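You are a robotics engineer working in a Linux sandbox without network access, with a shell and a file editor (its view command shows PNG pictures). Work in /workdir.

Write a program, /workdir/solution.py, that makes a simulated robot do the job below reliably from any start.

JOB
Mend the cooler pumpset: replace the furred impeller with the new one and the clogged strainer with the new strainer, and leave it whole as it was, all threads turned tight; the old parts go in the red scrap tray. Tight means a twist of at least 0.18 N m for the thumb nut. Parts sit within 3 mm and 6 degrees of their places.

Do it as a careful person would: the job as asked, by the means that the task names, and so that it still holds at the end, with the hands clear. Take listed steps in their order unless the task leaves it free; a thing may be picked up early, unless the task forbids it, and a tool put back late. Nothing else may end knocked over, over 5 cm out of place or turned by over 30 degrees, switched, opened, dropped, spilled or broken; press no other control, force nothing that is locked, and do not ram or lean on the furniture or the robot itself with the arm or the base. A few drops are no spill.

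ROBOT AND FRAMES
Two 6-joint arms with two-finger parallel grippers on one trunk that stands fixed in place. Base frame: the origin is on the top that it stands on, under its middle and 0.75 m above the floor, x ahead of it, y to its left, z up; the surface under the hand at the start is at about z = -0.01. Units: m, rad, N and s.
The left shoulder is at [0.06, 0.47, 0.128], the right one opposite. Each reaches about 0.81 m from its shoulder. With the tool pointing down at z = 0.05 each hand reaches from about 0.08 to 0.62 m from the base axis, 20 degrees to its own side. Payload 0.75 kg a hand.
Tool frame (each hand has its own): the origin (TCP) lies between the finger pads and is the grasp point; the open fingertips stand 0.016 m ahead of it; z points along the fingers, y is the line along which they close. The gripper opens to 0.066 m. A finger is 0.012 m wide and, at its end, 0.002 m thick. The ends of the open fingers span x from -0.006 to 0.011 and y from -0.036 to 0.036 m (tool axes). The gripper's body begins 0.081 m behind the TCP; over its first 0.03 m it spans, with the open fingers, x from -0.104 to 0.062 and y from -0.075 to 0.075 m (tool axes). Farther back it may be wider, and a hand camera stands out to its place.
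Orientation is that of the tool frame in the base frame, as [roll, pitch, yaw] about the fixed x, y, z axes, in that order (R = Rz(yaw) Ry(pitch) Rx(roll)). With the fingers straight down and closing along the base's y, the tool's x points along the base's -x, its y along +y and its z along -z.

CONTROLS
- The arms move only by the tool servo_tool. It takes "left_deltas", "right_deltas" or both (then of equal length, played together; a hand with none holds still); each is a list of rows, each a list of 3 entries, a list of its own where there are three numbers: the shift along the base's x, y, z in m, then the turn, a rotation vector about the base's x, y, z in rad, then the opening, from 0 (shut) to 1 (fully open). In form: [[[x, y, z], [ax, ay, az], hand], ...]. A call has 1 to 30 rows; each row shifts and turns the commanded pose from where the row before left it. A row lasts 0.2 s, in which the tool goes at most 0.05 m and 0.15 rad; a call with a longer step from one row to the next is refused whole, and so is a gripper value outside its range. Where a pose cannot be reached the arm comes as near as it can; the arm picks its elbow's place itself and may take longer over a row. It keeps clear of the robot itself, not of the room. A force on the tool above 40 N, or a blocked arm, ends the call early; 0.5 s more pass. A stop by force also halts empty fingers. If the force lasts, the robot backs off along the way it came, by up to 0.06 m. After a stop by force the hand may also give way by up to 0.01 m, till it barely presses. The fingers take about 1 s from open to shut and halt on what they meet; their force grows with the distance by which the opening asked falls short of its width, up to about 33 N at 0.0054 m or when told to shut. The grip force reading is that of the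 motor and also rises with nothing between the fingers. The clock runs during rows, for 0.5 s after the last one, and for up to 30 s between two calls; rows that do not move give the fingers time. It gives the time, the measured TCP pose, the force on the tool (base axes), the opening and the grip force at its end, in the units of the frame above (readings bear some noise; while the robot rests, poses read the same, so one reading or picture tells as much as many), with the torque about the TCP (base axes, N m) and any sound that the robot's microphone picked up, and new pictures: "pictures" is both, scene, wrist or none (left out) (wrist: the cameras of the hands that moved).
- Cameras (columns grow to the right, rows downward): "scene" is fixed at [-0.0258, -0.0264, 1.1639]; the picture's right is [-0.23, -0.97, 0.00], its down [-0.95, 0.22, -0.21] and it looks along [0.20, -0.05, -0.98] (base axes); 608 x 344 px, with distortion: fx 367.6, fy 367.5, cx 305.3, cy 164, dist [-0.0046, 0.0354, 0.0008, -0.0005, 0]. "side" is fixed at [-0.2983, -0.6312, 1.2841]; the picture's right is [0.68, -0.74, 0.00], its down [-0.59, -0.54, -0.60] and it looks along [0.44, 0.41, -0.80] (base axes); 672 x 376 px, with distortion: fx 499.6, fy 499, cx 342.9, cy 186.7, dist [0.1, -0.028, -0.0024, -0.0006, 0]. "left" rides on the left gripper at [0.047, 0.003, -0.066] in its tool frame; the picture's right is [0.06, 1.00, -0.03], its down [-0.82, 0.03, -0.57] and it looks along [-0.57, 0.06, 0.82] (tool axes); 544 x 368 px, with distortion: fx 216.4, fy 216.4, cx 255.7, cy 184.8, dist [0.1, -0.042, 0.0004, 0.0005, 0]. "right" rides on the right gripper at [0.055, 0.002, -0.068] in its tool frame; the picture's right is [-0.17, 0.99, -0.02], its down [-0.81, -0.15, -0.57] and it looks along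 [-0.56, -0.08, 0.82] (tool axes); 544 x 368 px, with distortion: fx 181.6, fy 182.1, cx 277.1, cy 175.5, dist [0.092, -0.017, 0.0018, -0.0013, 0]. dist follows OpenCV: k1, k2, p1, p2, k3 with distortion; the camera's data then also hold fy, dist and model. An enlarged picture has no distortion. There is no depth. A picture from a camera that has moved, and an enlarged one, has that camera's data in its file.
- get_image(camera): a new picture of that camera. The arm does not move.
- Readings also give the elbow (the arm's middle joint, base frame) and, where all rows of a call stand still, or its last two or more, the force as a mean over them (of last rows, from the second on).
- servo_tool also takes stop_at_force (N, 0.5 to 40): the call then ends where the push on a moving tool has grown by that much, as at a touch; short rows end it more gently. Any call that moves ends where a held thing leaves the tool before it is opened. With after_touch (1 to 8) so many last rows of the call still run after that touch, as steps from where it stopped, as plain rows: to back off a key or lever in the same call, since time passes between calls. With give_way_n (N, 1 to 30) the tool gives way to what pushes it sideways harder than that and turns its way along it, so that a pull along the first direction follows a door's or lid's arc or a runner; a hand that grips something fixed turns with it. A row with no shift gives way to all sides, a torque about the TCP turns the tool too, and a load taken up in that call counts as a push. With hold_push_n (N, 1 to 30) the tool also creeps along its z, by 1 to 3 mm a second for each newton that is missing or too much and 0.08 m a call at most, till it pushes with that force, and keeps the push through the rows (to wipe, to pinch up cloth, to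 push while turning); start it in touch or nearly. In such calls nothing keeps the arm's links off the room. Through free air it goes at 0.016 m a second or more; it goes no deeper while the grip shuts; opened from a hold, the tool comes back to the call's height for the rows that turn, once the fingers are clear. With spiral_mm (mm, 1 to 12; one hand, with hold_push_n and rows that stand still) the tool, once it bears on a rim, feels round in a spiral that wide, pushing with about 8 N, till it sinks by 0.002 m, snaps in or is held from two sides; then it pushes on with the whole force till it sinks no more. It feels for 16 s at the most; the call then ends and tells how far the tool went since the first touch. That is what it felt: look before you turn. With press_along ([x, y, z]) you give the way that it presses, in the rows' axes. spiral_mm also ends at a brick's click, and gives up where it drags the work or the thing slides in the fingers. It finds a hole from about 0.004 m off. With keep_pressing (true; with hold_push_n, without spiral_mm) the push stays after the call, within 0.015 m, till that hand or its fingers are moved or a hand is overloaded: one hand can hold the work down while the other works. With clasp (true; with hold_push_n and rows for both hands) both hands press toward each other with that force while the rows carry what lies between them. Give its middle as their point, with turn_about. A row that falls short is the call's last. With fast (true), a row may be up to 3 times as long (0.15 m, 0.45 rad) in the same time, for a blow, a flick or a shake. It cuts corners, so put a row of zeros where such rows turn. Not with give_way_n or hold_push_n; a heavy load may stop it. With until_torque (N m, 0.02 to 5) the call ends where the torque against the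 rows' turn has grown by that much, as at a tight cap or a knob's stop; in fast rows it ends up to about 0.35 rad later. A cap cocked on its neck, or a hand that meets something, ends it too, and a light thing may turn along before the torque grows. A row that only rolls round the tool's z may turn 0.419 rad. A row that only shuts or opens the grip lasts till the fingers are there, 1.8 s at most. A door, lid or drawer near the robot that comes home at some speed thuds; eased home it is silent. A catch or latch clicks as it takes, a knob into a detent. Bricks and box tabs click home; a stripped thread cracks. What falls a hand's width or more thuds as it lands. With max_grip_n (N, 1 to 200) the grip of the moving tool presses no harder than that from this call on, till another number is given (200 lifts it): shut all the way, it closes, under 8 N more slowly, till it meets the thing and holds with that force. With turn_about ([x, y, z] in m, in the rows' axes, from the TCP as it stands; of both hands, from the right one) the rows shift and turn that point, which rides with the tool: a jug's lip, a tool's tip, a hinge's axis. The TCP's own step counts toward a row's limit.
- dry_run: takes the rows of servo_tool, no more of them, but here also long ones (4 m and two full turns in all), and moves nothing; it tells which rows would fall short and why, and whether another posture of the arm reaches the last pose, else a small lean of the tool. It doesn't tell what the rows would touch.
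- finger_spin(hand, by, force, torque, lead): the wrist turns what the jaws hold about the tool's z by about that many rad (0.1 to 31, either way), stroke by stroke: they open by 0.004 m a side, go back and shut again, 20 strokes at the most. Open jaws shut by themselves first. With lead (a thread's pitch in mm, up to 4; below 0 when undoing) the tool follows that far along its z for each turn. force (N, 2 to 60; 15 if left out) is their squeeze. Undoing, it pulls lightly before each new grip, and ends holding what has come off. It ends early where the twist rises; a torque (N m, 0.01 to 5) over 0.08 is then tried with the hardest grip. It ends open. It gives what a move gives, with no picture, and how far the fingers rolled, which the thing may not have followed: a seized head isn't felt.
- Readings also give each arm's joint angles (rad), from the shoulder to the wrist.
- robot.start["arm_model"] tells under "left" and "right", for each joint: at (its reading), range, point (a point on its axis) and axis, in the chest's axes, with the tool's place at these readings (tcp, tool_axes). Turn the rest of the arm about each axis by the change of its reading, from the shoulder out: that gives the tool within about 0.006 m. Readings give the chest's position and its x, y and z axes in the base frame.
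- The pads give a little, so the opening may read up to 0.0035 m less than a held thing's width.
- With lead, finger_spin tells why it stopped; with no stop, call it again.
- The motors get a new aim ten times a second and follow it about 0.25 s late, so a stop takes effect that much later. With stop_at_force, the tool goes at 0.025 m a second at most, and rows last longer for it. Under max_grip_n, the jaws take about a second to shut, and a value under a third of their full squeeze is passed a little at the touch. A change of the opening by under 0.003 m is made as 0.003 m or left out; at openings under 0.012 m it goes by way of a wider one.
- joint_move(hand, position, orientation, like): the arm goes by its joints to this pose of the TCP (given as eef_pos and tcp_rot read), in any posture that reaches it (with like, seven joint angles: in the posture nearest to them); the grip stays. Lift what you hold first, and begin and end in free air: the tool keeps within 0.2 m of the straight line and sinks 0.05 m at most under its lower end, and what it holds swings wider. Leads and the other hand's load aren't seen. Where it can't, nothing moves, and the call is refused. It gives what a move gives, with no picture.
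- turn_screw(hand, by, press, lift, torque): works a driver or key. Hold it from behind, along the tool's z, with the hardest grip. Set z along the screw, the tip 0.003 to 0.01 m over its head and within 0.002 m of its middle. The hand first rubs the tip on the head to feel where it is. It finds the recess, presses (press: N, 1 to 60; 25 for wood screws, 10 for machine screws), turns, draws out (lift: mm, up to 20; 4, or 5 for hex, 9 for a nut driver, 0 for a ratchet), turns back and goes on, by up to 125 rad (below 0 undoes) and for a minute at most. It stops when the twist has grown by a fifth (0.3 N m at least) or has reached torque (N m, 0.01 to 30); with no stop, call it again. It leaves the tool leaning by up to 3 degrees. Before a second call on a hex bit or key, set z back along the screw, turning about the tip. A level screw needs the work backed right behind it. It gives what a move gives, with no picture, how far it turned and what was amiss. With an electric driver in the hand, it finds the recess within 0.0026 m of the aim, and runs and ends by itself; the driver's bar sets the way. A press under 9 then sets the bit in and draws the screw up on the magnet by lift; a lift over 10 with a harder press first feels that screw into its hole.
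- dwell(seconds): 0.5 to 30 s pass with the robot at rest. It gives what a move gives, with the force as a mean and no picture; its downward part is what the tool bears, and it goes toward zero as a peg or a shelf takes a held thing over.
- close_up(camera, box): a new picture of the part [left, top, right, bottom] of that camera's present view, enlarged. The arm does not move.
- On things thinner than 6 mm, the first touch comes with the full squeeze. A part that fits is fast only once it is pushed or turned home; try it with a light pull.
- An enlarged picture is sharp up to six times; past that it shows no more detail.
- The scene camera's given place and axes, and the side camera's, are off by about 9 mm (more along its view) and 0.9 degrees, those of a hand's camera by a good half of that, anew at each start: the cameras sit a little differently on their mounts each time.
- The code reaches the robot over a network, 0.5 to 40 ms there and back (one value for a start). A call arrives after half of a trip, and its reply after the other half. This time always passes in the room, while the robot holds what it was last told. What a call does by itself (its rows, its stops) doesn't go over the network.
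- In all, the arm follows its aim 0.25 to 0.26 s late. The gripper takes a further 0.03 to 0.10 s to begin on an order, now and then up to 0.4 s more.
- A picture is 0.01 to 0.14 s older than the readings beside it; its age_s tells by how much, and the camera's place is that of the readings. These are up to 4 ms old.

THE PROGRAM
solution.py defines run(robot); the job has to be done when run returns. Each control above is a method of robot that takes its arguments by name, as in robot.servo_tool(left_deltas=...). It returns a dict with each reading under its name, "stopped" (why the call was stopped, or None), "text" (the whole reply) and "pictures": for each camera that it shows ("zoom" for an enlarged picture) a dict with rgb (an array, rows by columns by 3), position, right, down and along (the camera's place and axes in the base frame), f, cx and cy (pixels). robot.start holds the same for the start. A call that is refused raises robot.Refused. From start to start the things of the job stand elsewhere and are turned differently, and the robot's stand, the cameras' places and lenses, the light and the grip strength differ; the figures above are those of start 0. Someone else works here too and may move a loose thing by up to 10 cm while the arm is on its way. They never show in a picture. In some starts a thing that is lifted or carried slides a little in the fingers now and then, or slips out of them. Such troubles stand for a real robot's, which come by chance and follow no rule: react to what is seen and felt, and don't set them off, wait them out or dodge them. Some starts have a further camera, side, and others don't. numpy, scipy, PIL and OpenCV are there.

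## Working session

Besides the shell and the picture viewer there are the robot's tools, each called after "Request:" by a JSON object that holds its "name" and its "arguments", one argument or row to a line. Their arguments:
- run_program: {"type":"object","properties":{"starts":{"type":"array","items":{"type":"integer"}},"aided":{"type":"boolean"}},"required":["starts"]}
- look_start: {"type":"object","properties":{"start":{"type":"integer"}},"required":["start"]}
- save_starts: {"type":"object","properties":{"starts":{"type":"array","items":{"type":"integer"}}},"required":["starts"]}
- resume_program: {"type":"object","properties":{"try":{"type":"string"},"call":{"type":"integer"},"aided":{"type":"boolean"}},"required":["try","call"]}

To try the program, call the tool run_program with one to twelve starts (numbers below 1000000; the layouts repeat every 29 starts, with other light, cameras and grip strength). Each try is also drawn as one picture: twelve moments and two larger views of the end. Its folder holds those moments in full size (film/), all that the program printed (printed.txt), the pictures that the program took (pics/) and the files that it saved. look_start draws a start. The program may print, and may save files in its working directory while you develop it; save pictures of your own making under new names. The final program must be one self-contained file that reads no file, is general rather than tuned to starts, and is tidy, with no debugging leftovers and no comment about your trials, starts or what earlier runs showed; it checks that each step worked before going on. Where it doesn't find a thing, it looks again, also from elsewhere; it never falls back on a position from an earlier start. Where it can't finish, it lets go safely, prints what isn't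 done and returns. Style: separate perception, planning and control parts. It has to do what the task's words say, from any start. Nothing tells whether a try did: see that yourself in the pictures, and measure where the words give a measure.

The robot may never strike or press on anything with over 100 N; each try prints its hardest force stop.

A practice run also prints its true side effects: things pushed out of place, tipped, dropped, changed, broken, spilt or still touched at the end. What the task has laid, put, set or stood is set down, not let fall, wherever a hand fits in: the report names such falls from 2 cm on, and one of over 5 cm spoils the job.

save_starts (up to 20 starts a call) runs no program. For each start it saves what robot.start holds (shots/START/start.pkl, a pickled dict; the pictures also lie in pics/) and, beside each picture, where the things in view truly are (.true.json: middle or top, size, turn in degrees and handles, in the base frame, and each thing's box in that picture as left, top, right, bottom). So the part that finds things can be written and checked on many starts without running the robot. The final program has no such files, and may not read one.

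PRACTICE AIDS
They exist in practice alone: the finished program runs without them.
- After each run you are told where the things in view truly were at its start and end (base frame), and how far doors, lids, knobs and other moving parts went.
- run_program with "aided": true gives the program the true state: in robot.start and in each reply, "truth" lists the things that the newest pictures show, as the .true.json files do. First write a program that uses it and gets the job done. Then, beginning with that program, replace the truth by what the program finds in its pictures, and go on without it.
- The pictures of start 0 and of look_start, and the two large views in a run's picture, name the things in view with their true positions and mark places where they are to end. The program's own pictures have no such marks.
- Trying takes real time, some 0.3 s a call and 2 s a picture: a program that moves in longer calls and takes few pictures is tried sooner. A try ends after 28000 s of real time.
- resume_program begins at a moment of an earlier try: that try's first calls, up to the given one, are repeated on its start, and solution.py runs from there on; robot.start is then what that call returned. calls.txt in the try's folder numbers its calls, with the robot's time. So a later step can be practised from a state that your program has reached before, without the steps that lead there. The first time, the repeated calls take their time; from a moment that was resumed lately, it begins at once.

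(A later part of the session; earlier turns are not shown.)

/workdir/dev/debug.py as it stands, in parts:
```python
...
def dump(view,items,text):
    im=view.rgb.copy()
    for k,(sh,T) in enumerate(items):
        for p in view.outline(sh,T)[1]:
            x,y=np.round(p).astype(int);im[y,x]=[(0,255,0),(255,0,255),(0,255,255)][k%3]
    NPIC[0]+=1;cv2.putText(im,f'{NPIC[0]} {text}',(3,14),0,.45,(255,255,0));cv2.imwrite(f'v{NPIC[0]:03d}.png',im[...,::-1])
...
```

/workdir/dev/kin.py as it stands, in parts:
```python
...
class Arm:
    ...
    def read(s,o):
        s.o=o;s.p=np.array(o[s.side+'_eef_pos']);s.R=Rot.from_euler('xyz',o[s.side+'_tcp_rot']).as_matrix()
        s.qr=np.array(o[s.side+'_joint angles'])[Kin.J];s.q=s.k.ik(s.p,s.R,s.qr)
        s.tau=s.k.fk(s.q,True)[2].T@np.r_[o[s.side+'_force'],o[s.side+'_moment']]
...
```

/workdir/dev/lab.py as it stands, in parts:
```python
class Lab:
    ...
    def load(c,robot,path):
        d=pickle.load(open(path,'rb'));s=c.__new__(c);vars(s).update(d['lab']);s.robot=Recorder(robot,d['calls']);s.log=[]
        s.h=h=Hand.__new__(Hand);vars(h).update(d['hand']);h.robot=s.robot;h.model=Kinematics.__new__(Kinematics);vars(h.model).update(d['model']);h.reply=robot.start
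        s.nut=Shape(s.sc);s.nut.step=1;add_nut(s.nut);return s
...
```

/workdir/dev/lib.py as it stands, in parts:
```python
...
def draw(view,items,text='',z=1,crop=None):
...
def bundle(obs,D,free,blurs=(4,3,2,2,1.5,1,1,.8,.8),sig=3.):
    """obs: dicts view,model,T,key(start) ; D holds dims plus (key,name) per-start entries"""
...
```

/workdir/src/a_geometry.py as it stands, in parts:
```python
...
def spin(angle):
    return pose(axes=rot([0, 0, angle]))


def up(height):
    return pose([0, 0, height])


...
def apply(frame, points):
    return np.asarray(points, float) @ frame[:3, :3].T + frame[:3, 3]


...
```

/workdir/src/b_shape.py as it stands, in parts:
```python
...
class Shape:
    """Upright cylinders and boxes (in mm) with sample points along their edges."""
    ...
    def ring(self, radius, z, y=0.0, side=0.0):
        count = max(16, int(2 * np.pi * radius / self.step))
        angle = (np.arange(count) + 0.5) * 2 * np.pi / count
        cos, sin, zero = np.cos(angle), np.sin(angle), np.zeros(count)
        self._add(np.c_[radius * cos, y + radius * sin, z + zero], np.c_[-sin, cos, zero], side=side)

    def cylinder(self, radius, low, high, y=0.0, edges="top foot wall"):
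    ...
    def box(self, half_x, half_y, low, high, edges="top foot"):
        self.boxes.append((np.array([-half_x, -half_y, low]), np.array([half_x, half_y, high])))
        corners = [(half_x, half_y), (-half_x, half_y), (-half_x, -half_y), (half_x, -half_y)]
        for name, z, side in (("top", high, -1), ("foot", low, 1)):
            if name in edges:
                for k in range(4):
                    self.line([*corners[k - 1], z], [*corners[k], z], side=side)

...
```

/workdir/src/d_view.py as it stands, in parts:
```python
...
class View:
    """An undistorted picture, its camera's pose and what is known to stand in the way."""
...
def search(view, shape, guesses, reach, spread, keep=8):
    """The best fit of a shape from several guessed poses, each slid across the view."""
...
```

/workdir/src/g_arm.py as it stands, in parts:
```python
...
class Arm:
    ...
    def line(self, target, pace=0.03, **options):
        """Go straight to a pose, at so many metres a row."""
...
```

```bash
cd /workdir && cut -c1-200 runs/010_start33/printed.txt | head -60; cut -c1-200 runs/010_start4/printed.txt | head -12; python3 - <<'E'
import pickle,numpy as np
np.set_printoptions(precision=2,suppress=True,linewidth=220)
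log,tr=pickle.load(open('runs/010_start33/log.pkl','rb'))
for n,name,k,r in tr[8:45]:
    if name=='servo_tool':
        d=k['right_deltas'];print(n,len(d),np.sum([x[0] for x in d],0)*1e3,'%.2f'%np.sum([x[1][2] for x in d]),'%.2f'%d[-1][2],'|',np.array(r['right_eef_pos'])*1e3,np.array(r['right_force']),r['right_gripper_width'],r['stopped'] and 'STOP')
E
```

```text
cal 0.8568578419733148
first 0.73 nut 0.67 z -0.54 [ 0.52  1.04  1.08 -0.07] tool [ 0.53  1.   96.3 ] [-1.  -0.8] 0.036
hover 0.68 nut 0.72 z -0.02 [-0.51  0.17  0.27  0.42] tool [-1.43  0.39 72.  ] [0.35 0.56] 0.036
stroke0 0.61 nut 0.62 z 1.39 [ 0.58  0.25  0.07 -0.24] tool [ 1.05  0.51 38.06] [-1.   -0.07] 0.0238
stroke1 0.55 nut 0.65 z 2.02 [-0.4  -0.39  0.46 -0.58] tool [-0.79 -0.61 34.93] [-1.69 -0.34] 0.0227
   !! 35 servo_tool ['stopped in row 15 (right hand): the arm was blocked (hand on something outside); the commanded pose is now the measured one']
   !! 37 servo_tool ['stopped in row 2 (right hand): the force on the tool passed its limit at 40 N (the readings are from after the stop); the commanded pose is now the measured one']
   !! 39 servo_tool ['stopped in row 2 (right hand): the force on the tool passed its limit at 40 N (the readings are from after the stop); the commanded pose is now the measured one']
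   !! 43 servo_tool ['stopped in row 5 (right hand): the force on the tool passed its limit at 44 N (the readings are from after the stop); the commanded pose is now the measured one']
stroke2 0.65 nut 0.62 z 1.52 [-0.15  0.47  0.45  0.4 ] tool [-12.37  -3.97  36.64] [-4.25 -1.54] 0.0206
   !! 46 servo_tool ['stopped in row 7 (right hand): the arm was blocked (hand on something outside); the commanded pose is now the measured one']
   !! 49 servo_tool ['stopped in row 2 (right hand): the force on the tool passed its limit at 42 N (the readings are from after the stop); the commanded pose is now the measured one']
   !! 54 servo_tool ['stopped in row 5 (right hand): the force on the tool passed its limit at 40 N (the readings are from after the stop); the commanded pose is now the measured one']
stroke3 0.62 nut 0.62 z 1.68 [-0.25  0.58  0.31  0.39] tool [-9.71 -1.33 37.41] [-2.71 -0.31] 0.0227
   !! 57 servo_tool ['stopped in row 6 (right hand): the arm was blocked (hand on something outside); the commanded pose is now the measured one']
   !! 63 servo_tool ['right hand out of reach, approached as far as the arm can: row 14 (row 14: joint 6 at its end (1 is at the shoulder); short by 0.001 m and 0.262 rad)']
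stroke4 0.59 nut 0.68 z 3.37 [-0.65  0.12  0.22 -0.74] tool [-1.58 -0.49 37.48] [ 1.81 -1.01] 0.0238
stroke5 0.54 nut 0.66 z 3.96 [-0.61 -0.46  0.51 -0.68] tool [-0.23 -0.19 45.38] [ 0.85 -1.02] 0.0262
  pull -0.09999999999998899 0.3999999999999837 [ -6.4 -11.8 -19.1]
stroke6 0.54 nut 0.65 z 4.64 [-0.64 -0.36  0.43 -0.79] tool [-0.92 -0.44 38.7 ] [ 0.95 -3.52] 0.0241
  pull 0.0 0.40000000000001146 [ -8.8 -12.4 -22.1]
stroke7 0.57 nut 0.69 z 5.61 [-0.62 -0.39  0.5  -0.69] tool [-0.59 -0.39 37.76] [-0.11 -5.14] 0.0238
  pull 0.7999999999999952 14.899999999999997 [ -6.1 -11.9  -7.3]
stroke8 0.54 nut 0.24 z 20.25 [-0.73  1.52  1.64  0.35] tool [ 5.32  1.98 45.52] [ 3.1  -3.17] 0.0245
lift 0.55 nut 0.19 z 33.40 [0.07 0.1  0.57 0.83] tool [ 7.5   2.32 46.37] [ 4.58 -3.77] 0.0245
down nut-1 True -5.800309520116259 [ 2.6 -0.1 14.1]
 relaxed -5.800309520116259 [-2.3 -2.3 -0.9]
CHECKPOINT nut1 132
first 0.51 nut 0.54 z 1.55 [-1.03 -0.32  0.63 -0.31] tool [-0.23  1.72 91.82] [-0.57 -1.27] 0.0367
hover 0.61 nut 0.65 z 2.48 [-0.78 -0.23  0.43 -0.57] tool [-1.05 -0.08 70.94] [-0.17  0.08] 0.0367
stroke0 0.47 nut 0.63 z 1.97 [-0.9  -0.67 -0.21 -0.76] tool [-0.92 -0.25 35.27] [ 0.25 -2.11] 0.0234
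stroke1 0.47 nut 0.64 z 3.23 [-0.81 -0.66 -0.17 -0.81] tool [-0.42  0.14 37.65] [ 0.31 -1.85] 0.0238
stroke2 0.44 nut 0.61 z 3.61 [-0.9  -0.61  0.04 -0.78] tool [-1.81 -0.91 35.41] [ 0.42 -2.16] 0.0231
  pull 0.6000000000000172 -0.20000000000000573 [-13.2 -28.6 -13.7]
stroke3 0.47 nut 0.63 z 4.90 [-0.84 -0.82 -0.11 -0.93] tool [-0.39  0.13 38.54] [ 0.82 -5.21] 0.0241
  pull -0.40000000000001146 -0.09999999999998899 [-11.3 -25.3 -10.4]
stroke4 0.47 nut 0.61 z 5.57 [-0.86 -0.9  -0.16 -0.84] tool [-1.4  -0.88 36.36] [ 0.71 -4.94] 0.0231
  pull -4.400000000000015 9.300000000000002 [ -8.9 -21.3  -8.5]
stroke5 0.44 nut 0.61 z 19.72 [-0.06 -0.13 -0.21 -1.9 ] tool [ 1.28  1.14 33.95] [ 2.11 -4.04] 0.0227
lift 0.47 nut 0.58 z 28.81 [ 2.18 -0.21 -1.57 -2.8 ] tool [ 3.    1.96 33.98] [ 3.   -5.45] 0.0227
   !! 204 servo_tool ['right hand out of reach, approached as far as the arm can: row 3 (row 3: joint 5 at its end (1 is at the shoulder); short by 0.002 m and 0.244 rad)']
down nut1 True -1.0100631582239532 [ 5.2  2.8 11.6]
 relaxed -1.0100631582239532 [-1.9 -1.5  0.2]
CHECKPOINT nuts 227
strainer 0.0553
   [ 4.   2.7 -2.3 -5.8 -7.7] 0.0553
   [ 8.   5.6 -3.1 -4.8 -7.5] 0.0553
   [12.   8.2 -3.4 -5.2 -6.3] 0.0553
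   [16.  14.  -3.9 -7.6 -7. ] 0.0553
   [20.  18.2 -3.7 -7.3 -6.3] 0.0553
   [24.  22.9 -5.4 -7.7 -8. ] 0.0553
   [28.  27.3 -5.2 -9.  -7.6] 0.0553
down strainer True 3.862944845955573 [-3.7 -0.4 18.1]
 relaxed 3.862944845955573 [1.  1.4 3.1]
CHECKPOINT strainer 272
cover 0.0347
   [ 4.   4.  -4.1 -7.2 -6. ] 0.0347
   [ 8.   6.6 -1.5 -5.5 -7.8] 0.0347
   [12.   8.9 -1.1 -4.9 -7.3] 0.0347
   [16.  14.3 -2.8 -5.1 -7. ] 0.0347
cal 0.8980830329081423
first 0.68 nut 0.62 z -0.49 [-0.06  0.65  0.58  0.51] tool [ 0.9   0.05 96.27] [-0.54 -0.34] 0.036
hover 0.67 nut 0.80 z 0.04 [ 0.33 -0.3  -0.23 -0.24] tool [-0.53 -0.44 75.01] [0.34 0.13] 0.036
stroke0 0.57 nut 0.72 z 1.54 [ 0.67  0.38  0.17 -0.16] tool [ 0.56  0.25 36.5 ] [-1.31  0.36] 0.0233
stroke1 0.53 nut 0.73 z 2.44 [-0.2  -0.12  0.47 -0.45] tool [-0.79 -0.52 32.25] [-0.74  0.44] 0.0225
   !! 31 servo_tool ['stopped in row 14 (right hand): the arm was blocked (hand on something outside); the commanded pose is now the measured one']
   !! 33 servo_tool ['stopped in row 2 (right hand): the force on the tool passed its limit at 40 N (the readings are from after the stop); the commanded pose is now the measured one']
   !! 35 servo_tool ['stopped in row 2 (right hand): the force on the tool passed its limit at 40 N (the readings are from after the stop); the commanded pose is now the measured one']
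   !! 39 servo_tool ['right hand out of reach, approached as far as the arm can: row 13 (row 13: joint 6 at its end (1 is at the shoulder); short by 0.001 m and 0.349 rad)']
stroke2 0.61 nut 0.77 z 3.19 [-0.44  0.06  0.4  -0.19] tool [ 0.26  0.68 35.67] [-0.14 -3.23] 0.0233
stroke3 0.52 nut 0.74 z 3.60 [-0.31 -0.06  0.4  -0.41] tool [ 0.31 -0.   33.98] [-1.88 -2.99] 0.0227
   !! 49 servo_tool ['stopped in row 15 (right hand): the arm was blocked (hand on something outside); the commanded pose is now the measured one']
9 6 [0. 0. 0.] -1.79 0.54 | [ 293.7 -123.1  239. ] [ -8.2 -13.3  -8.6] 0.036 None
10 3 [ -2.83  -4.02 -10.41] 0.00 0.54 | [ 291.8 -123.   217.9] [ 8.8 14.3  5. ] 0.036 None
11 2 [ 0.23 -0.75 -2.21] -0.00 0.54 | [ 291.8 -123.4  217. ] [ 7.2 10.6  3.7] 0.036 None
12 2 [ 0.7  -0.73 -1.31] -0.01 0.54 | [ 291.9 -123.6  214.7] [ 8.7 14.   4.7] 0.036 None
13 2 [ 0.27 -0.18 -0.  ] -0.00 0.54 | [ 291.9 -123.6  214.7] [ 9.5 14.4  5.7] 0.036 None
14 2 [ 0.27 -0.18 -0.  ] -0.00 0.54 | [ 292.3 -123.7  214.4] [ 8.7 14.1  6.1] 0.036 None
15 2 [0.01 0.01 3.91] 0.01 0.54 | [ 291.9 -125.1  214.4] [-1.7  0.7 -6.4] 0.036 None
16 2 [-0.51  1.56  1.64] -0.01 0.54 | [ 292.9 -125.   216. ] [ 0.4 -0.5 -6.8] 0.036 None
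17 2 [-0.25  2.17  0.05] 0.00 0.54 | [ 293.  -123.1  219. ] [-0.7 -3.2 -7.4] 0.036 None
18 2 [-3.05 -1.53 -6.4 ] 0.01 0.54 | [ 291.4 -123.1  214.6] [ 9.8 13.8  4.6] 0.036 None
20 4 [  5.02   0.11 -48.92] -0.00 0.54 | [ 291.3 -124.7  179.4] [0.8 1.6 6.4] 0.036 None
21 2 [2.85 3.25 4.57] 0.00 0.54 | [ 293.1 -124.2  179.5] [ -7.5 -11.7  -3.2] 0.036 None
22 2 [-1.19  1.6   0.83] -0.00 0.54 | [ 292.4 -122.5  179.8] [-7.5 -9.4 -3.8] 0.036 None
23 2 [-0.2  -1.88  1.18] -0.00 0.54 | [ 293.  -123.2  181.7] [ -8.6 -11.7  -5.2] 0.036 None
24 2 [-0.82 -0.44  3.14] 0.00 0.54 | [ 293.3 -122.5  181.8] [-0.2  0.   1.1] 0.036 None
25 4 [0. 0. 0.] 0.00 0.00 | [ 293.  -122.4  181.8] [-4.6 -4.9 -0.5] 0.0234 None
26 15 [ 0.   -0.02  0.8 ] 5.40 0.00 | [ 293.8 -123.   181.9] [-4.7 -6.9 -4.8] 0.0238 None
28 4 [0. 0. 0.] 0.00 0.54 | [ 293.8 -123.   181.9] [-1.9 -3.6 -2.3] 0.0357 None
29 15 [0. 0. 0.] -5.40 0.54 | [ 292.4 -122.9  184. ] [ -6.8 -11.4  -5.5] 0.0357 None
30 2 [ 1.12  0.87 -6.43] 0.00 0.54 | [ 292.7 -122.6  179.9] [ -7.8 -11.4  -4.4] 0.0357 None
31 4 [0. 0. 0.] 0.00 0.00 | [ 293.2 -121.7  179.5] [-1.1 -0.4  5.2] 0.0234 None
32 15 [ 0.01 -0.01  0.8 ] 5.40 0.00 | [ 293.3 -123.3  179.7] [-6.7 -8.2 -1.2] 0.0227 None
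34 4 [0. 0. 0.] 0.00 0.54 | [ 293.3 -123.3  179.7] [-1.8 -2.2 -1.4] 0.036 None
35 15 [0. 0. 0.] -5.41 0.54 | [ 269.1 -117.6  180.2] [-2.8 -4.4 -4. ] 0.0353 STOP
36 3 [27.93 -3.53 -2.4 ] 0.00 0.54 | [ 272.1 -117.3  180.2] [-30.5 -22.8  -1.5] 0.0325 None
37 2 [22.82 -6.54  3.17] -0.05 0.54 | [ 272.  -118.6  180.5] [-1.3 -3.1  5. ] 0.0347 STOP
38 2 [24.5  -3.79  4.48] -0.05 0.54 | [ 273.1 -117.4  180.4] [-21.   -9.    3.8] 0.0318 None
39 2 [20.89 -5.83  3.1 ] -0.04 0.54 | [ 272.8 -118.5  180.7] [-3.4 -4.9  3.8] 0.0339 STOP
40 2 [23.7  -3.87  4.24] -0.05 0.54 | [ 273.4 -117.8  180.7] [-21.2 -10.6   0.8] 0.0318 None
41 2 [-2.52 -0.94 -0.73] 0.01 0.54 | [ 273.5 -117.7  180.7] [-20.  -10.5   2.5] 0.0318 None
42 4 [0. 0. 0.] 0.00 0.00 | [ 278.  -112.2  180.2] [-12.    2.3  -2.5] 0.0171 None
43 15 [0.  0.  0.8] 5.40 0.00 | [ 280.6 -128.7  181.1] [-1.  -1.9  0.1] 0.0206 STOP
45 4 [0. 0. 0.] 0.00 0.54 | [ 280.6 -128.7  181.1] [5.3 5.8 3.9] 0.0357 None
```

```bash
cd /workdir && python3 - <<'E'
import pickle,numpy as np,cv2
log,tr=pickle.load(open('runs/010_start33/log.pkl','rb'))
print([(i,l['tag']) for i,l in enumerate(log)])
def m(ids,out,n=3):
    ims=[np.array(log[i]['pic']['rgb'],np.uint8).copy() for i in ids]
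    for im,i in zip(ims,ids):cv2.putText(im,f"{i} {log[i]['tag']}",(3,14),0,.45,(255,255,0))
    while len(ims)%n:ims.append(0*ims[0])
    cv2.imwrite(out,np.vstack([np.hstack(ims[k:k+n]) for k in range(0,len(ims),n)])[...,::-1])
m([i for i,l in enumerate(log) if 'cover' in l['tag']][:9],'/tmp/a.png')
m([i for i,l in enumerate(log) if 'impeller' in l['tag']][:9],'/tmp/b.png')
m([i for i,l in enumerate(log) if 'empty' in l['tag'] or 'parked_nut' in l['tag']][2:],'/tmp/c.png')
E
```

```text
[(0, 'first'), (1, 'hover'), (2, 'stroke0'), (3, 'stroke1'), (4, 'stroke2'), (5, 'stroke3'), (6, 'stroke4'), (7, 'stroke5'), (8, 'stroke6'), (9, 'stroke7'), (10, 'stroke8'), (11, 'lift'), (12, 'parked_nut-1'), (13, 'parked_nut-1'), (14, 'first'), (15, 'hover'), (16, 'stroke0'), (17, 'stroke1'), (18, 'stroke2'), (19, 'stroke3'), (20, 'stroke4'), (21, 'stroke5'), (22, 'lift'), (23, 'parked_nut1'), (24, 'parked_nut1'), (25, 'strainer'), (26, 'strainer'), (27, 'strainer'), (28, 'strainer'), (29, 'strainer_hover'), (30, 'strainer_at'), (31, 'strainer_held'), (32, 'strainer_up'), (33, 'parked_strainer'), (34, 'parked_strainer'), (35, 'cover'), (36, 'cover'), (37, 'cover'), (38, 'cover'), (39, 'cover_hover'), (40, 'cover_at'), (41, 'cover_held'), (42, 'cover_up'), (43, 'parked_cover'), (44, 'parked_cover'), (45, 'impeller'), (46, 'impeller'), (47, 'impeller'), (48, 'impeller'), (49, 'impeller_hover'), (50, 'impeller_at'), (51, 'impeller_held'), (52, 'impeller_up'), (53, 'parked_impeller'), (54, 'parked_impeller'), (55, 'empty'), (56, 'empty'), (57, 'empty'), (58, 'empty')]
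```

View /tmp/a.png

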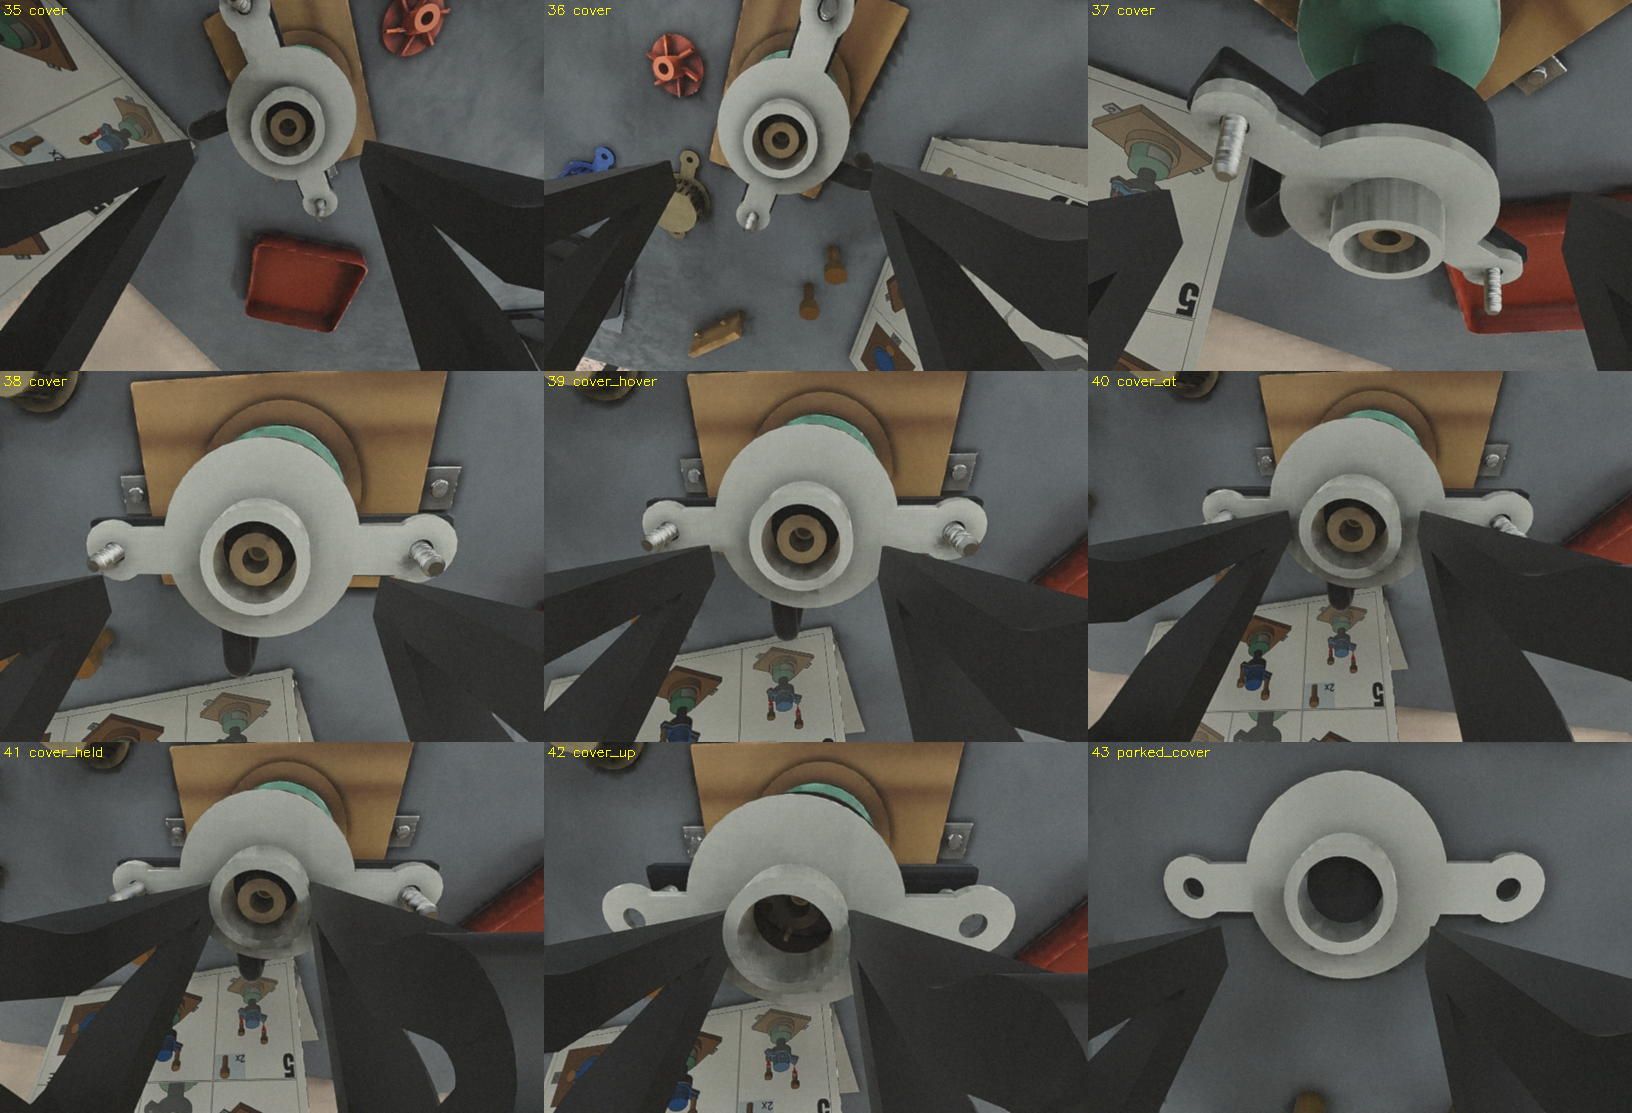

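View /tmp/b.png

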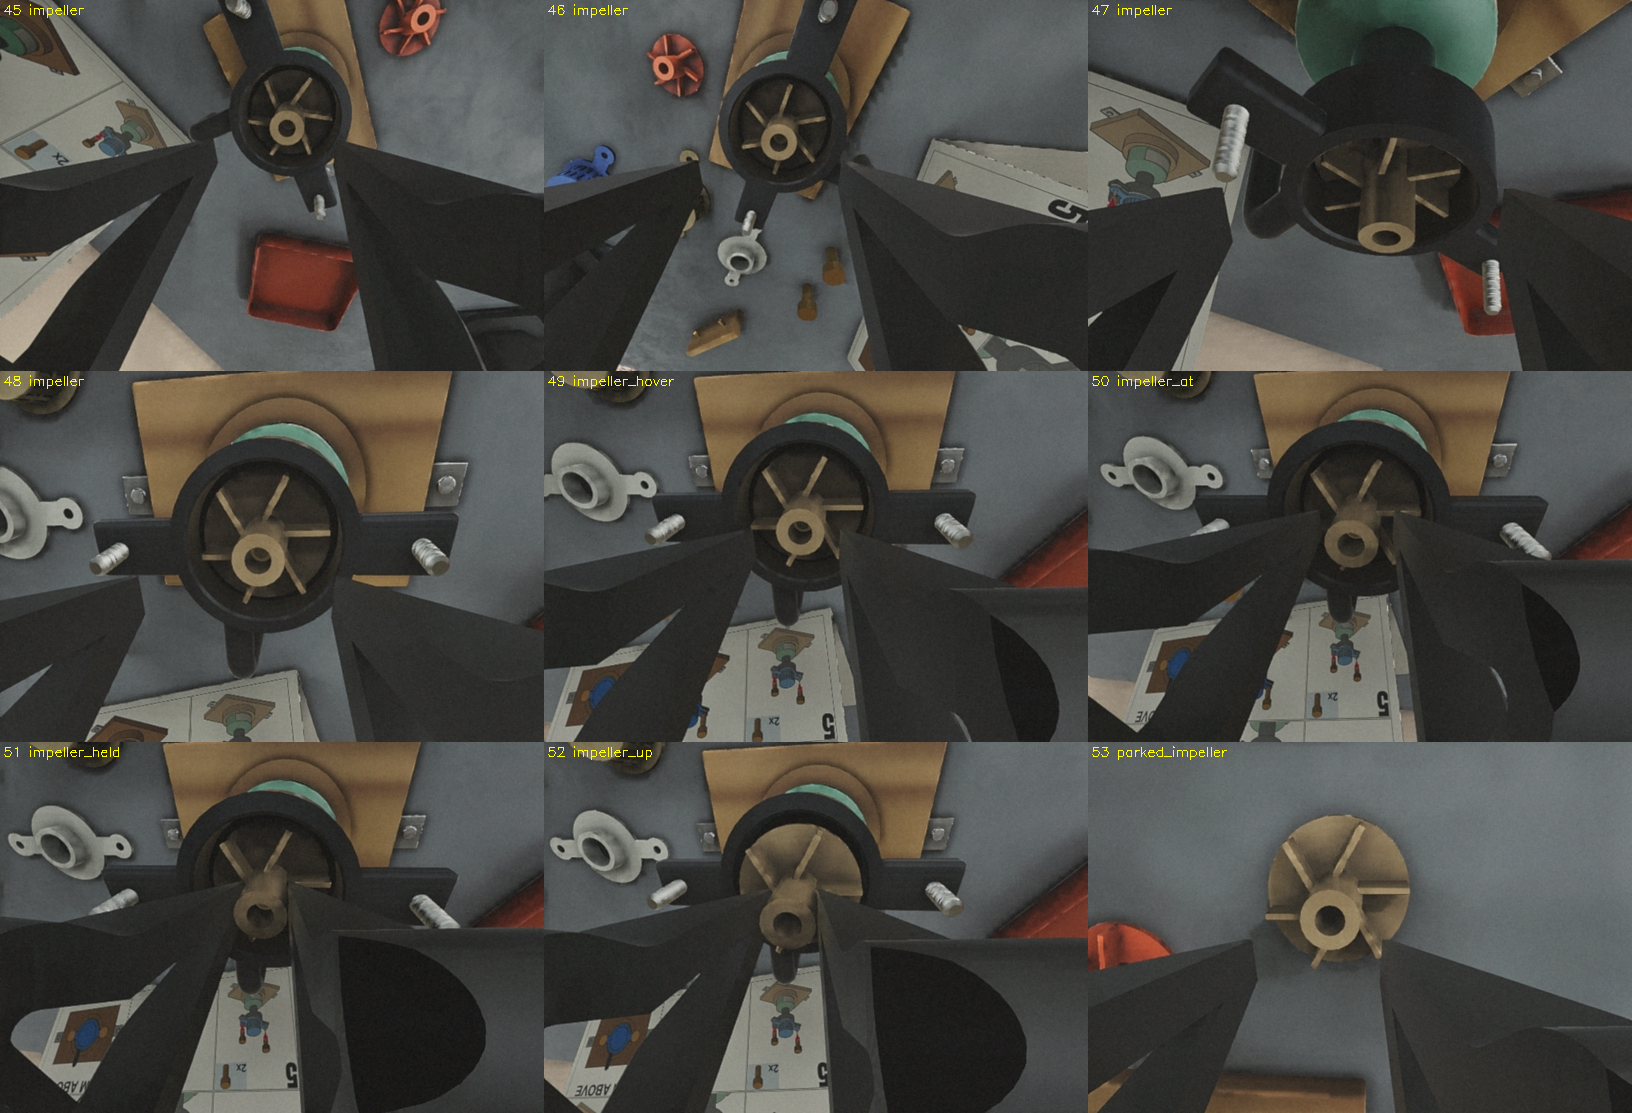

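View /tmp/c.png

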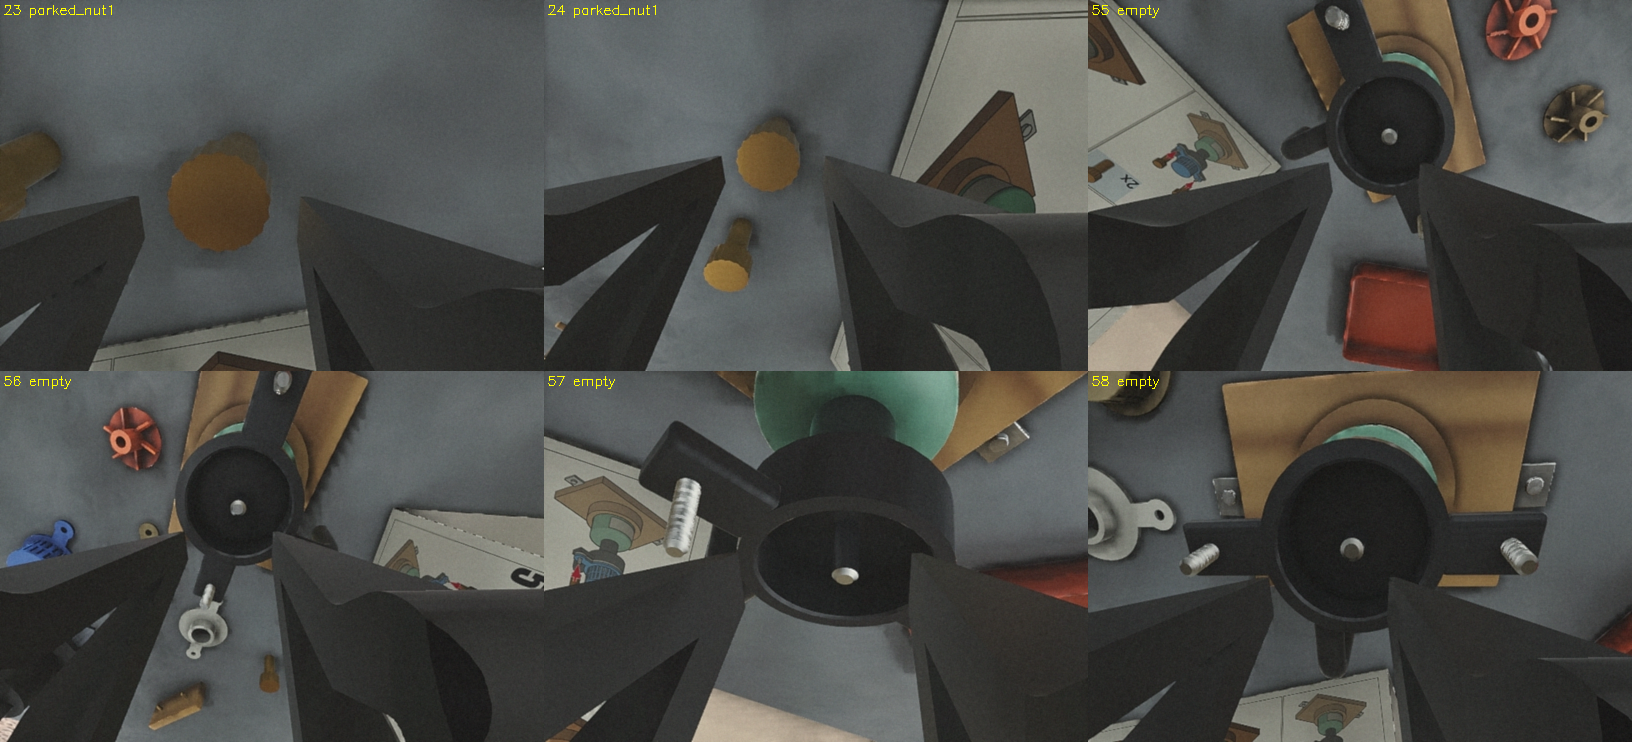

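```bash
cd /workdir/dev && cat > dims2.py <<'E'
D=dict(flange=31.6,ear=10.0,arm=7.6,plate=3.4,cage=25.9,str_h=33,sleeve=7,sleeve_h=32.9,head=12.2,nut_h=46.2,
 cov=4.3,case=31.5,case_h=20.9,lug=8.1,lug_y=58.6,lug_h=7.5,neck=13.6,motor=35,motor_z=-55,collar=45.2,collar_z=-95.3,bx=58,by=82,board_z=-115.4,table=-125.5,hole=3.3,
 disc=23,disc_h=2.4,hub=8,bore=3.9,imp_h=29.5,vane_h=12,vane_r=23,vane_t=1.0,boss=16,boss_in=12,boss_h=17.4,inner=26,floor=-17,imp_z=-16.5,
 stud=3,stud_h=16,tip_h=18,tip=2,shaft=3.6,shaft_h=2,shaft_tip=2.4,shaft_top=4)
def plate(d,sh,lo,hi,holes=True):
    sh.cylinder(d['flange'],lo,hi);sh.box(d['arm'],50,lo,hi)
    for y in(-50,50):
        sh.cylinder(d['ear'],lo,hi,y)
        if holes: sh.ring(d['hole'],hi,y,1)
def strainer(d,sh,z=0,holes=True):
    plate(d,sh,z,z+d['plate'],holes);sh.cylinder(d['cage'],z+d['plate'],z+d['str_h'],edges='top wall');return sh
def cover(d,sh,holes=True):
    plate(d,sh,0,d['cov'],holes);sh.cylinder(d['boss'],d['cov'],d['boss_h']);sh.ring(d['boss_in'],d['boss_h'],0,1);return sh
def nut(d,sh,z=0,y=0):
    sh.cylinder(d['sleeve'],z,z+d['sleeve_h'],y,'foot wall');sh.cylinder(d['head'],z+d['sleeve_h'],z+d['nut_h'],y);return sh
def body(d,sh):
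    sh.cylinder(d['case'],-d['case_h'],0);sh.box(d['lug'],d['lug_y'],-d['lug_h'],0)
    for y in(-50,50):
        sh.step=1;sh.cylinder(d['stud'],0,d['stud_h'],y,'foot wall');sh.cylinder(d['tip'],d['stud_h'],d['tip_h'],y,'top')
    sh.step=3
    sh.cylinder(d['neck'],d['motor_z'],-d['case_h'],edges='wall');sh.cylinder(d['motor'],d['collar_z'],d['motor_z']-5,edges='foot wall')
    sh.cylinder(d['motor']-3,d['collar_z'],d['motor_z'],edges='')
    sh.cylinder(d['collar'],d['board_z'],d['collar_z']);sh.box(d['bx'],d['by'],d['table'],d['board_z'])
    sh.step=1.6
    return sh
def impeller(d,sh,z=0):
    sh.step=1.0
    sh.cylinder(d['disc'],z,z+d['disc_h'],edges='top foot');sh.cylinder(d['hub'],z+d['disc_h'],z+d['vane_h'],edges='');sh.cylinder(d['hub'],z+d['vane_h'],z+d['imp_h'],edges='top wall');sh.ring(d['bore'],z+d['imp_h'],0,1)
    for k in range(6):
        for s in(-1,1):
            sh.line(*apply(spin(k*np.pi/3),[[s*d['vane_t'],9,z+d['vane_h']],[s*d['vane_t'],22,z+d['vane_h']]]))
    return sh
def empty(d,sh):
    body(d,sh);sh.ring(d['inner'],0,0,1);sh.ring(d['shaft'],d['shaft_h'],0,1);sh.cylinder(d['shaft_tip'],d['shaft_h'],d['shaft_top'],0,'top');return sh
def with_imp(d,sh):
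    body(d,sh);sh.ring(d['inner'],0,0,1);z=d['imp_z'];sh.cylinder(d['hub'],0,z+d['imp_h'],edges='top wall');sh.ring(d['bore'],z+d['imp_h'],0,1);return sh
def with_cover(d,sh): return cover(d,body(d,sh),False)
def with_str(d,sh):
    plate(d,body(d,sh),0,d['cov'],False);return strainer(d,sh,d['cov'],False)
E
cat > cal6.py <<'E'
from lib import *
exec(open('dims2.py').read())
log,tr=pickle.load(open('../runs/010_start33/log.pkl','rb'))
obs=[]
for i,l in enumerate(log):
    m={'strainer':with_str,'strainer_hover':with_str,'strainer_at':with_str,'cover':with_cover,'cover_hover':with_cover,'cover_at':with_cover,'impeller':with_imp,'impeller_hover':with_imp,'impeller_at':with_imp,'empty':empty,
     'parked_cover':cover,'parked_strainer':strainer,'parked_impeller':impeller}.get(l['tag'])
    if not m:continue
    v=View(l['pic'],l['cam']);v.free=l['free'];T=l['P']
    if 'parked' in l['tag']:T=search(v,m(D,Shape(l['sc'])),[up(z)@T for z in(-.01,-.005,0,.005)],.02,[.02]*3+[.03]*3).frame
    obs.append(dict(view=v,model=m,T=T,key=0,scale=l['sc'],tag=l['tag']))
free=[k for k in D if k not in('sleeve','sleeve_h','head','nut_h','motor_z','floor','vane_r','stud_h')]
sd=bundle(obs,D,free)
print(' '.join(f'{k} {D[k]:.2f}({sd[k]:.2f})' for k in free));print([(o['tag'],round(o['sup'],2)) for o in obs])
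pickle.dump(D,open('D6.pkl','wb'))
ids=[2,10,16,17,18,22,26,27,14];ims=[draw(obs[i]['view'],[(obs[i]['model'](D,Shape(obs[i]['scale'])),obs[i]['T'])],obs[i]['tag']) for i in ids]
cv2.imwrite('/tmp/a.png',np.vstack([np.hstack(ims[k:k+3]) for k in(0,3,6)])[...,::-1])
g=lambda i,x,y:cv2.resize(((np.array(log[i]['pic']['rgb'])[y-40:y+40,x-40:x+40]/255.)**.6*255).astype(np.uint8),None,fx=5,fy=5,interpolation=cv2.INTER_CUBIC)
cv2.imwrite('/tmp/b.png',np.hstack([g(57,301,190),g(58,264,178),g(53,242,175),g(57,138,155)])[...,::-1])
E
time python3 cal6.py
```

```text
flange 31.71(0.01) ear 10.11(0.01) arm 7.66(0.02) plate 3.82(0.05) cage 25.99(0.02) str_h 32.82(0.05) cov 4.43(0.03) case 31.59(0.01) case_h 20.75(0.05) lug 9.17(0.02) lug_y 59.18(0.03) lug_h 6.71(0.05) neck 13.90(0.22) motor 34.97(0.04) collar 45.17(0.05) collar_z -95.16(0.26) bx 57.90(0.06) by 81.85(0.08) board_z -115.21(0.20) table -125.50(3.00) hole 3.40(0.03) disc 23.60(0.14) disc_h 0.01(0.15) hub 8.22(0.02) bore 4.01(0.03) imp_h 28.77(0.71) vane_h 10.98(0.39) vane_t 0.00(0.03) boss 16.36(0.01) boss_in 12.24(0.02) boss_h 17.81(0.04) inner 25.81(0.02) imp_z -15.73(0.71) stud 2.90(0.01) tip_h 19.83(0.04) tip 1.85(0.02) shaft 3.98(0.05) shaft_h 1.06(0.13) shaft_tip 4.00(0.05) shaft_top 1.18(0.10)
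[('strainer', np.float64(0.63)), ('strainer', np.float64(0.67)), ('strainer', np.float64(0.53)), ('strainer', np.float64(0.62)), ('strainer_hover', np.float64(0.63)), ('strainer_at', np.float64(0.63)), ('parked_strainer', np.float64(0.83)), ('parked_strainer', np.float64(0.84)), ('cover', np.float64(0.77)), ('cover', np.float64(0.78)), ('cover', np.float64(0.66)), ('cover', np.float64(0.75)), ('cover_hover', np.float64(0.73)), ('cover_at', np.float64(0.73)), ('parked_cover', np.float64(0.83)), ('parked_cover', np.float64(0.91)), ('impeller', np.float64(0.74)), ('impeller', np.float64(0.72)), ('impeller', np.float64(0.54)), ('impeller', np.float64(0.73)), ('impeller_hover', np.float64(0.7)), ('impeller_at', np.float64(0.67)), ('parked_impeller', np.float64(0.7)), ('parked_impeller', np.float64(0.71)), ('empty', np.float64(0.77)), ('empty', np.float64(0.71)), ('empty', np.float64(0.55)), ('empty', np.float64(0.72))]
real	0m32.114s
user	0m45.004s
sys	0m0.263s
```

View /tmp/a.png

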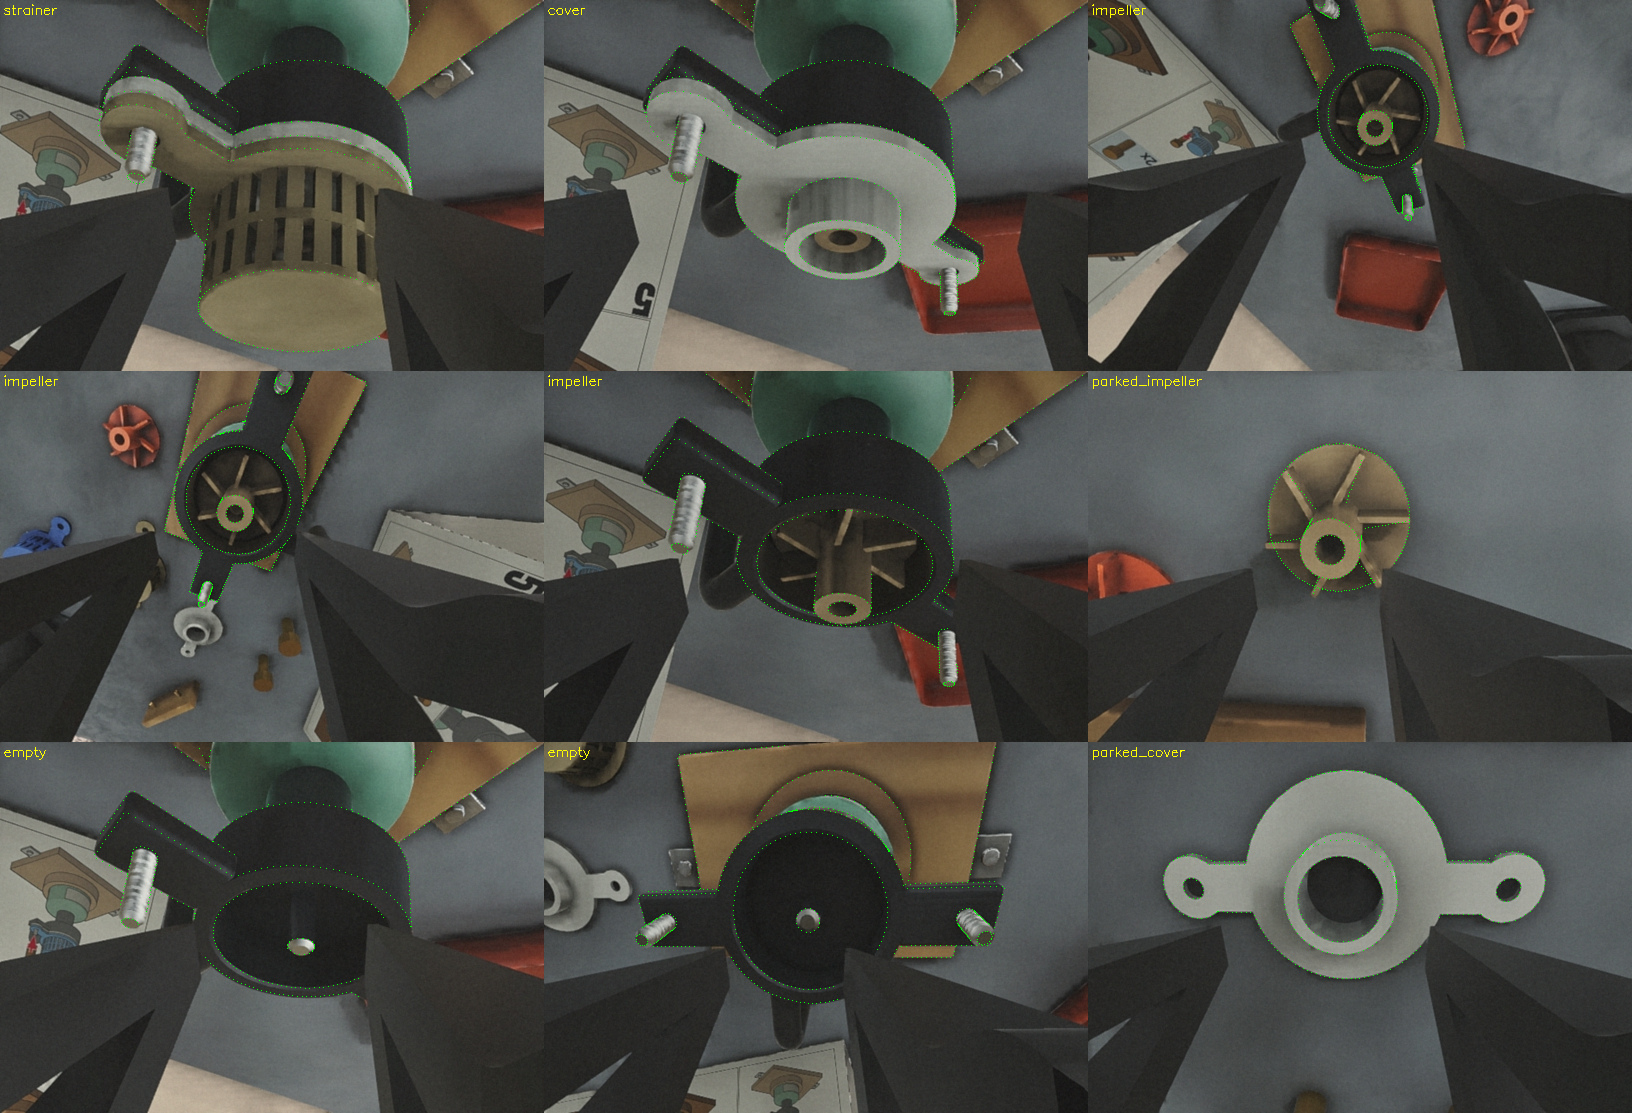

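View /tmp/b.png

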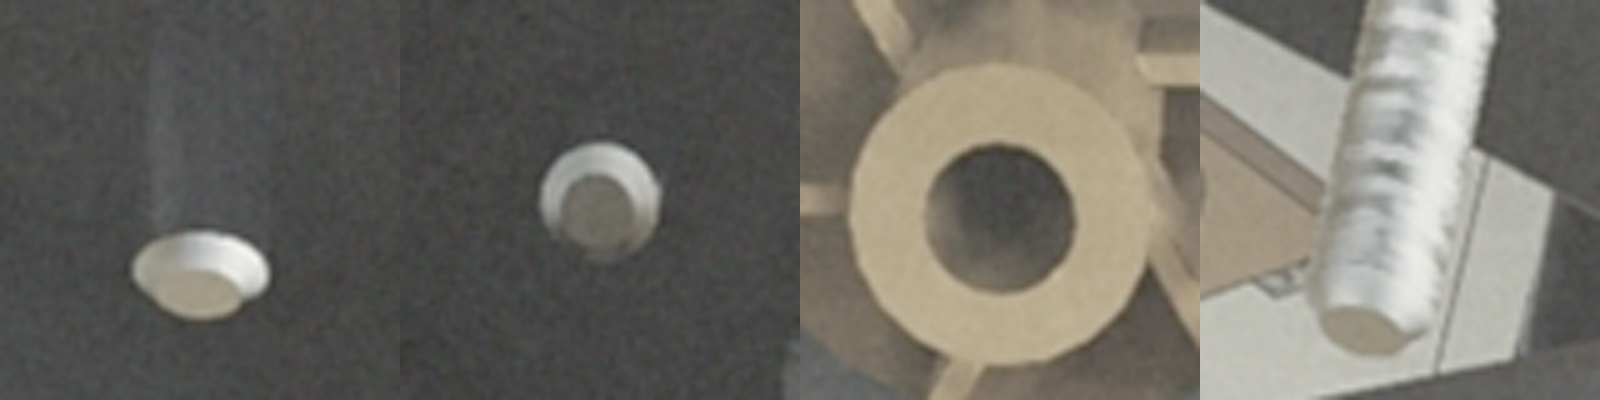

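```bash
cd /workdir/dev && cat cal3.py; python3 - <<'E'
import pickle
L=pickle.load(open('/workdir/runs/006_start1/log.pkl','rb'))
print(type(L),len(L))
for l in L: print(type(l),[ (x if isinstance(x,str) else type(x).__name__) for x in l] if not isinstance(l,dict) else list(l)[:6])
E
cat cal1.py
```

```text
from lib import *
from scipy.optimize import least_squares
D,pobs=pickle.load(open('cal2.pkl','rb'))
def tool(o,side): return pose(o[side+'_eef_pos'],Rotation.from_euler('xyz',o[side+'_tcp_rot']).as_matrix())
obs=[];cams={}
for s in (1,6,9,3):
    S,L=pickle.load(open(f'../runs/006_start{s}/log.pkl','rb'))
    for tag,o,p in L:
        if tag[:2]!='f_':continue
        side=tag.split('_')[1];M=inverse(tool(o,side))@camera_pose(p)
        M0=inverse(tool(S,side))@camera_pose(S['pictures'][side]);cams[(s,side)]=M0
        if s==6:print(tag,fmt(gap(M0,M)),o[side+'_gripper_width'])
        obs.append(dict(key=(s,side),tag=tag,view=View(p,M0),w=o[side+'_gripper_width']))
        if s==6 and tag=='f_right_1':
            v=obs[-1]['view'];r=v.rays([(388,105),(381,134),(466,368),(544,195),(170,105),(177,134),(82,368)]);e=M0[:3,3]
            print((e+r*((np.sign(r[:,1:2])*.033-e[1])/r[:,1:2]))*1e3)
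pickle.dump((obs,cams),open('cal3.pkl','wb'))
for s in (1,6,9,3):
    O=[o for o in pobs if o['key']==s and o['tag'].startswith('pump_y')]
    def res(x):
        C=nudged(np.eye(4),x[:6]);P=nudged(O[0]['T'],x[6:])
        return np.concatenate([gap(P,tool(o['o'],'right')@C@inverse(tool(o['o'],'right'))@o['T'])/([.0002]*3+[.002]*3) for o in O]+[x[:6]/([.005]*3+[.01]*3)])
    r=least_squares(res,np.zeros(12),x_scale=.001);print(s,fmt(r.x[:6]),r.fun[:24].round(1))
<class 'tuple'> 2
<class 'dict'> ['stopped', 'text', 't', 'left_eef_pos', 'left_tcp_rot', 'left_force']
<class 'list'> ['tuple', 'tuple', 'tuple', 'tuple', 'tuple', 'tuple', 'tuple', 'tuple', 'tuple', 'tuple', 'tuple', 'tuple', 'tuple', 'tuple', 'tuple', 'tuple', 'tuple', 'tuple', 'tuple', 'tuple', 'tuple', 'tuple', 'tuple', 'tuple', 'tuple', 'tuple', 'tuple', 'tuple']
from lib import *
import dims,time
D=dict(dims.D);obs=[]
for s in (1,6,9,3):
    S,L=pickle.load(open(f'../runs/006_start{s}/log.pkl','rb'))
    T={t['name']:t for t in S['truth'] if 'centre' in t};sc=T['pump cover']['size'][0]/.1204
    nuts=sorted([t for t in S['truth'] if t['name']=='thumb nut'],key=lambda t:t['centre'][1])
    D[(s,'n0')]=D[(s,'n1')]=0.
    for tag,o,p in L:
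        k=tag.split('_')[0]
        if k not in('pump','str','imp'):continue
        t=T[dict(pump='pump cover',str='new strainer',imp='new impeller')[k]];model=dict(pump=dims.pump,str=dims.strainer,imp=dims.impeller)[k]
        T0=pose([*t['centre'][:2],t['foot_top_z'][0]])@spin((t['yaw']+90)*DEG)
        v=View(p);ray=T0[:3,3]-v.camera[:3,3];fixed=tag.endswith(('scene','side'))
        t0=time.time()
        sp=[.02]*3+[.02]*3 if fixed else [.02]*3+[.06]*3
        f=search(v,model(D,Shape(sc)),[pose(ray/length(ray)*d)@T0 for d in([0] if fixed else np.arange(-.02,.021,.005))],.05,sp)
        obs.append(dict(view=v,model=model,T=f.frame,key=s,scale=sc,tag=tag,T0=T0,spread=sp,sup=f.support,o=o))
print([(o['key'],o['tag'],round(o['sup'],2)) for o in obs][:20])
pickle.dump((D,obs),open('cal1.pkl','wb'))
grid([draw(o['view'],[(o['model'](D,Shape(o['scale'])),o['T'])],o['tag']+' %.2f'%o['sup'],crop=(544,346)) for o in obs if o['key']==6 and o['tag'] in('pump_scene','pump_side','pump_y0','pump_o0.6','pump_oz0.6','str_b','imp_b','pump_y1.5','imp_a')],3,'../pics/m.png')
```

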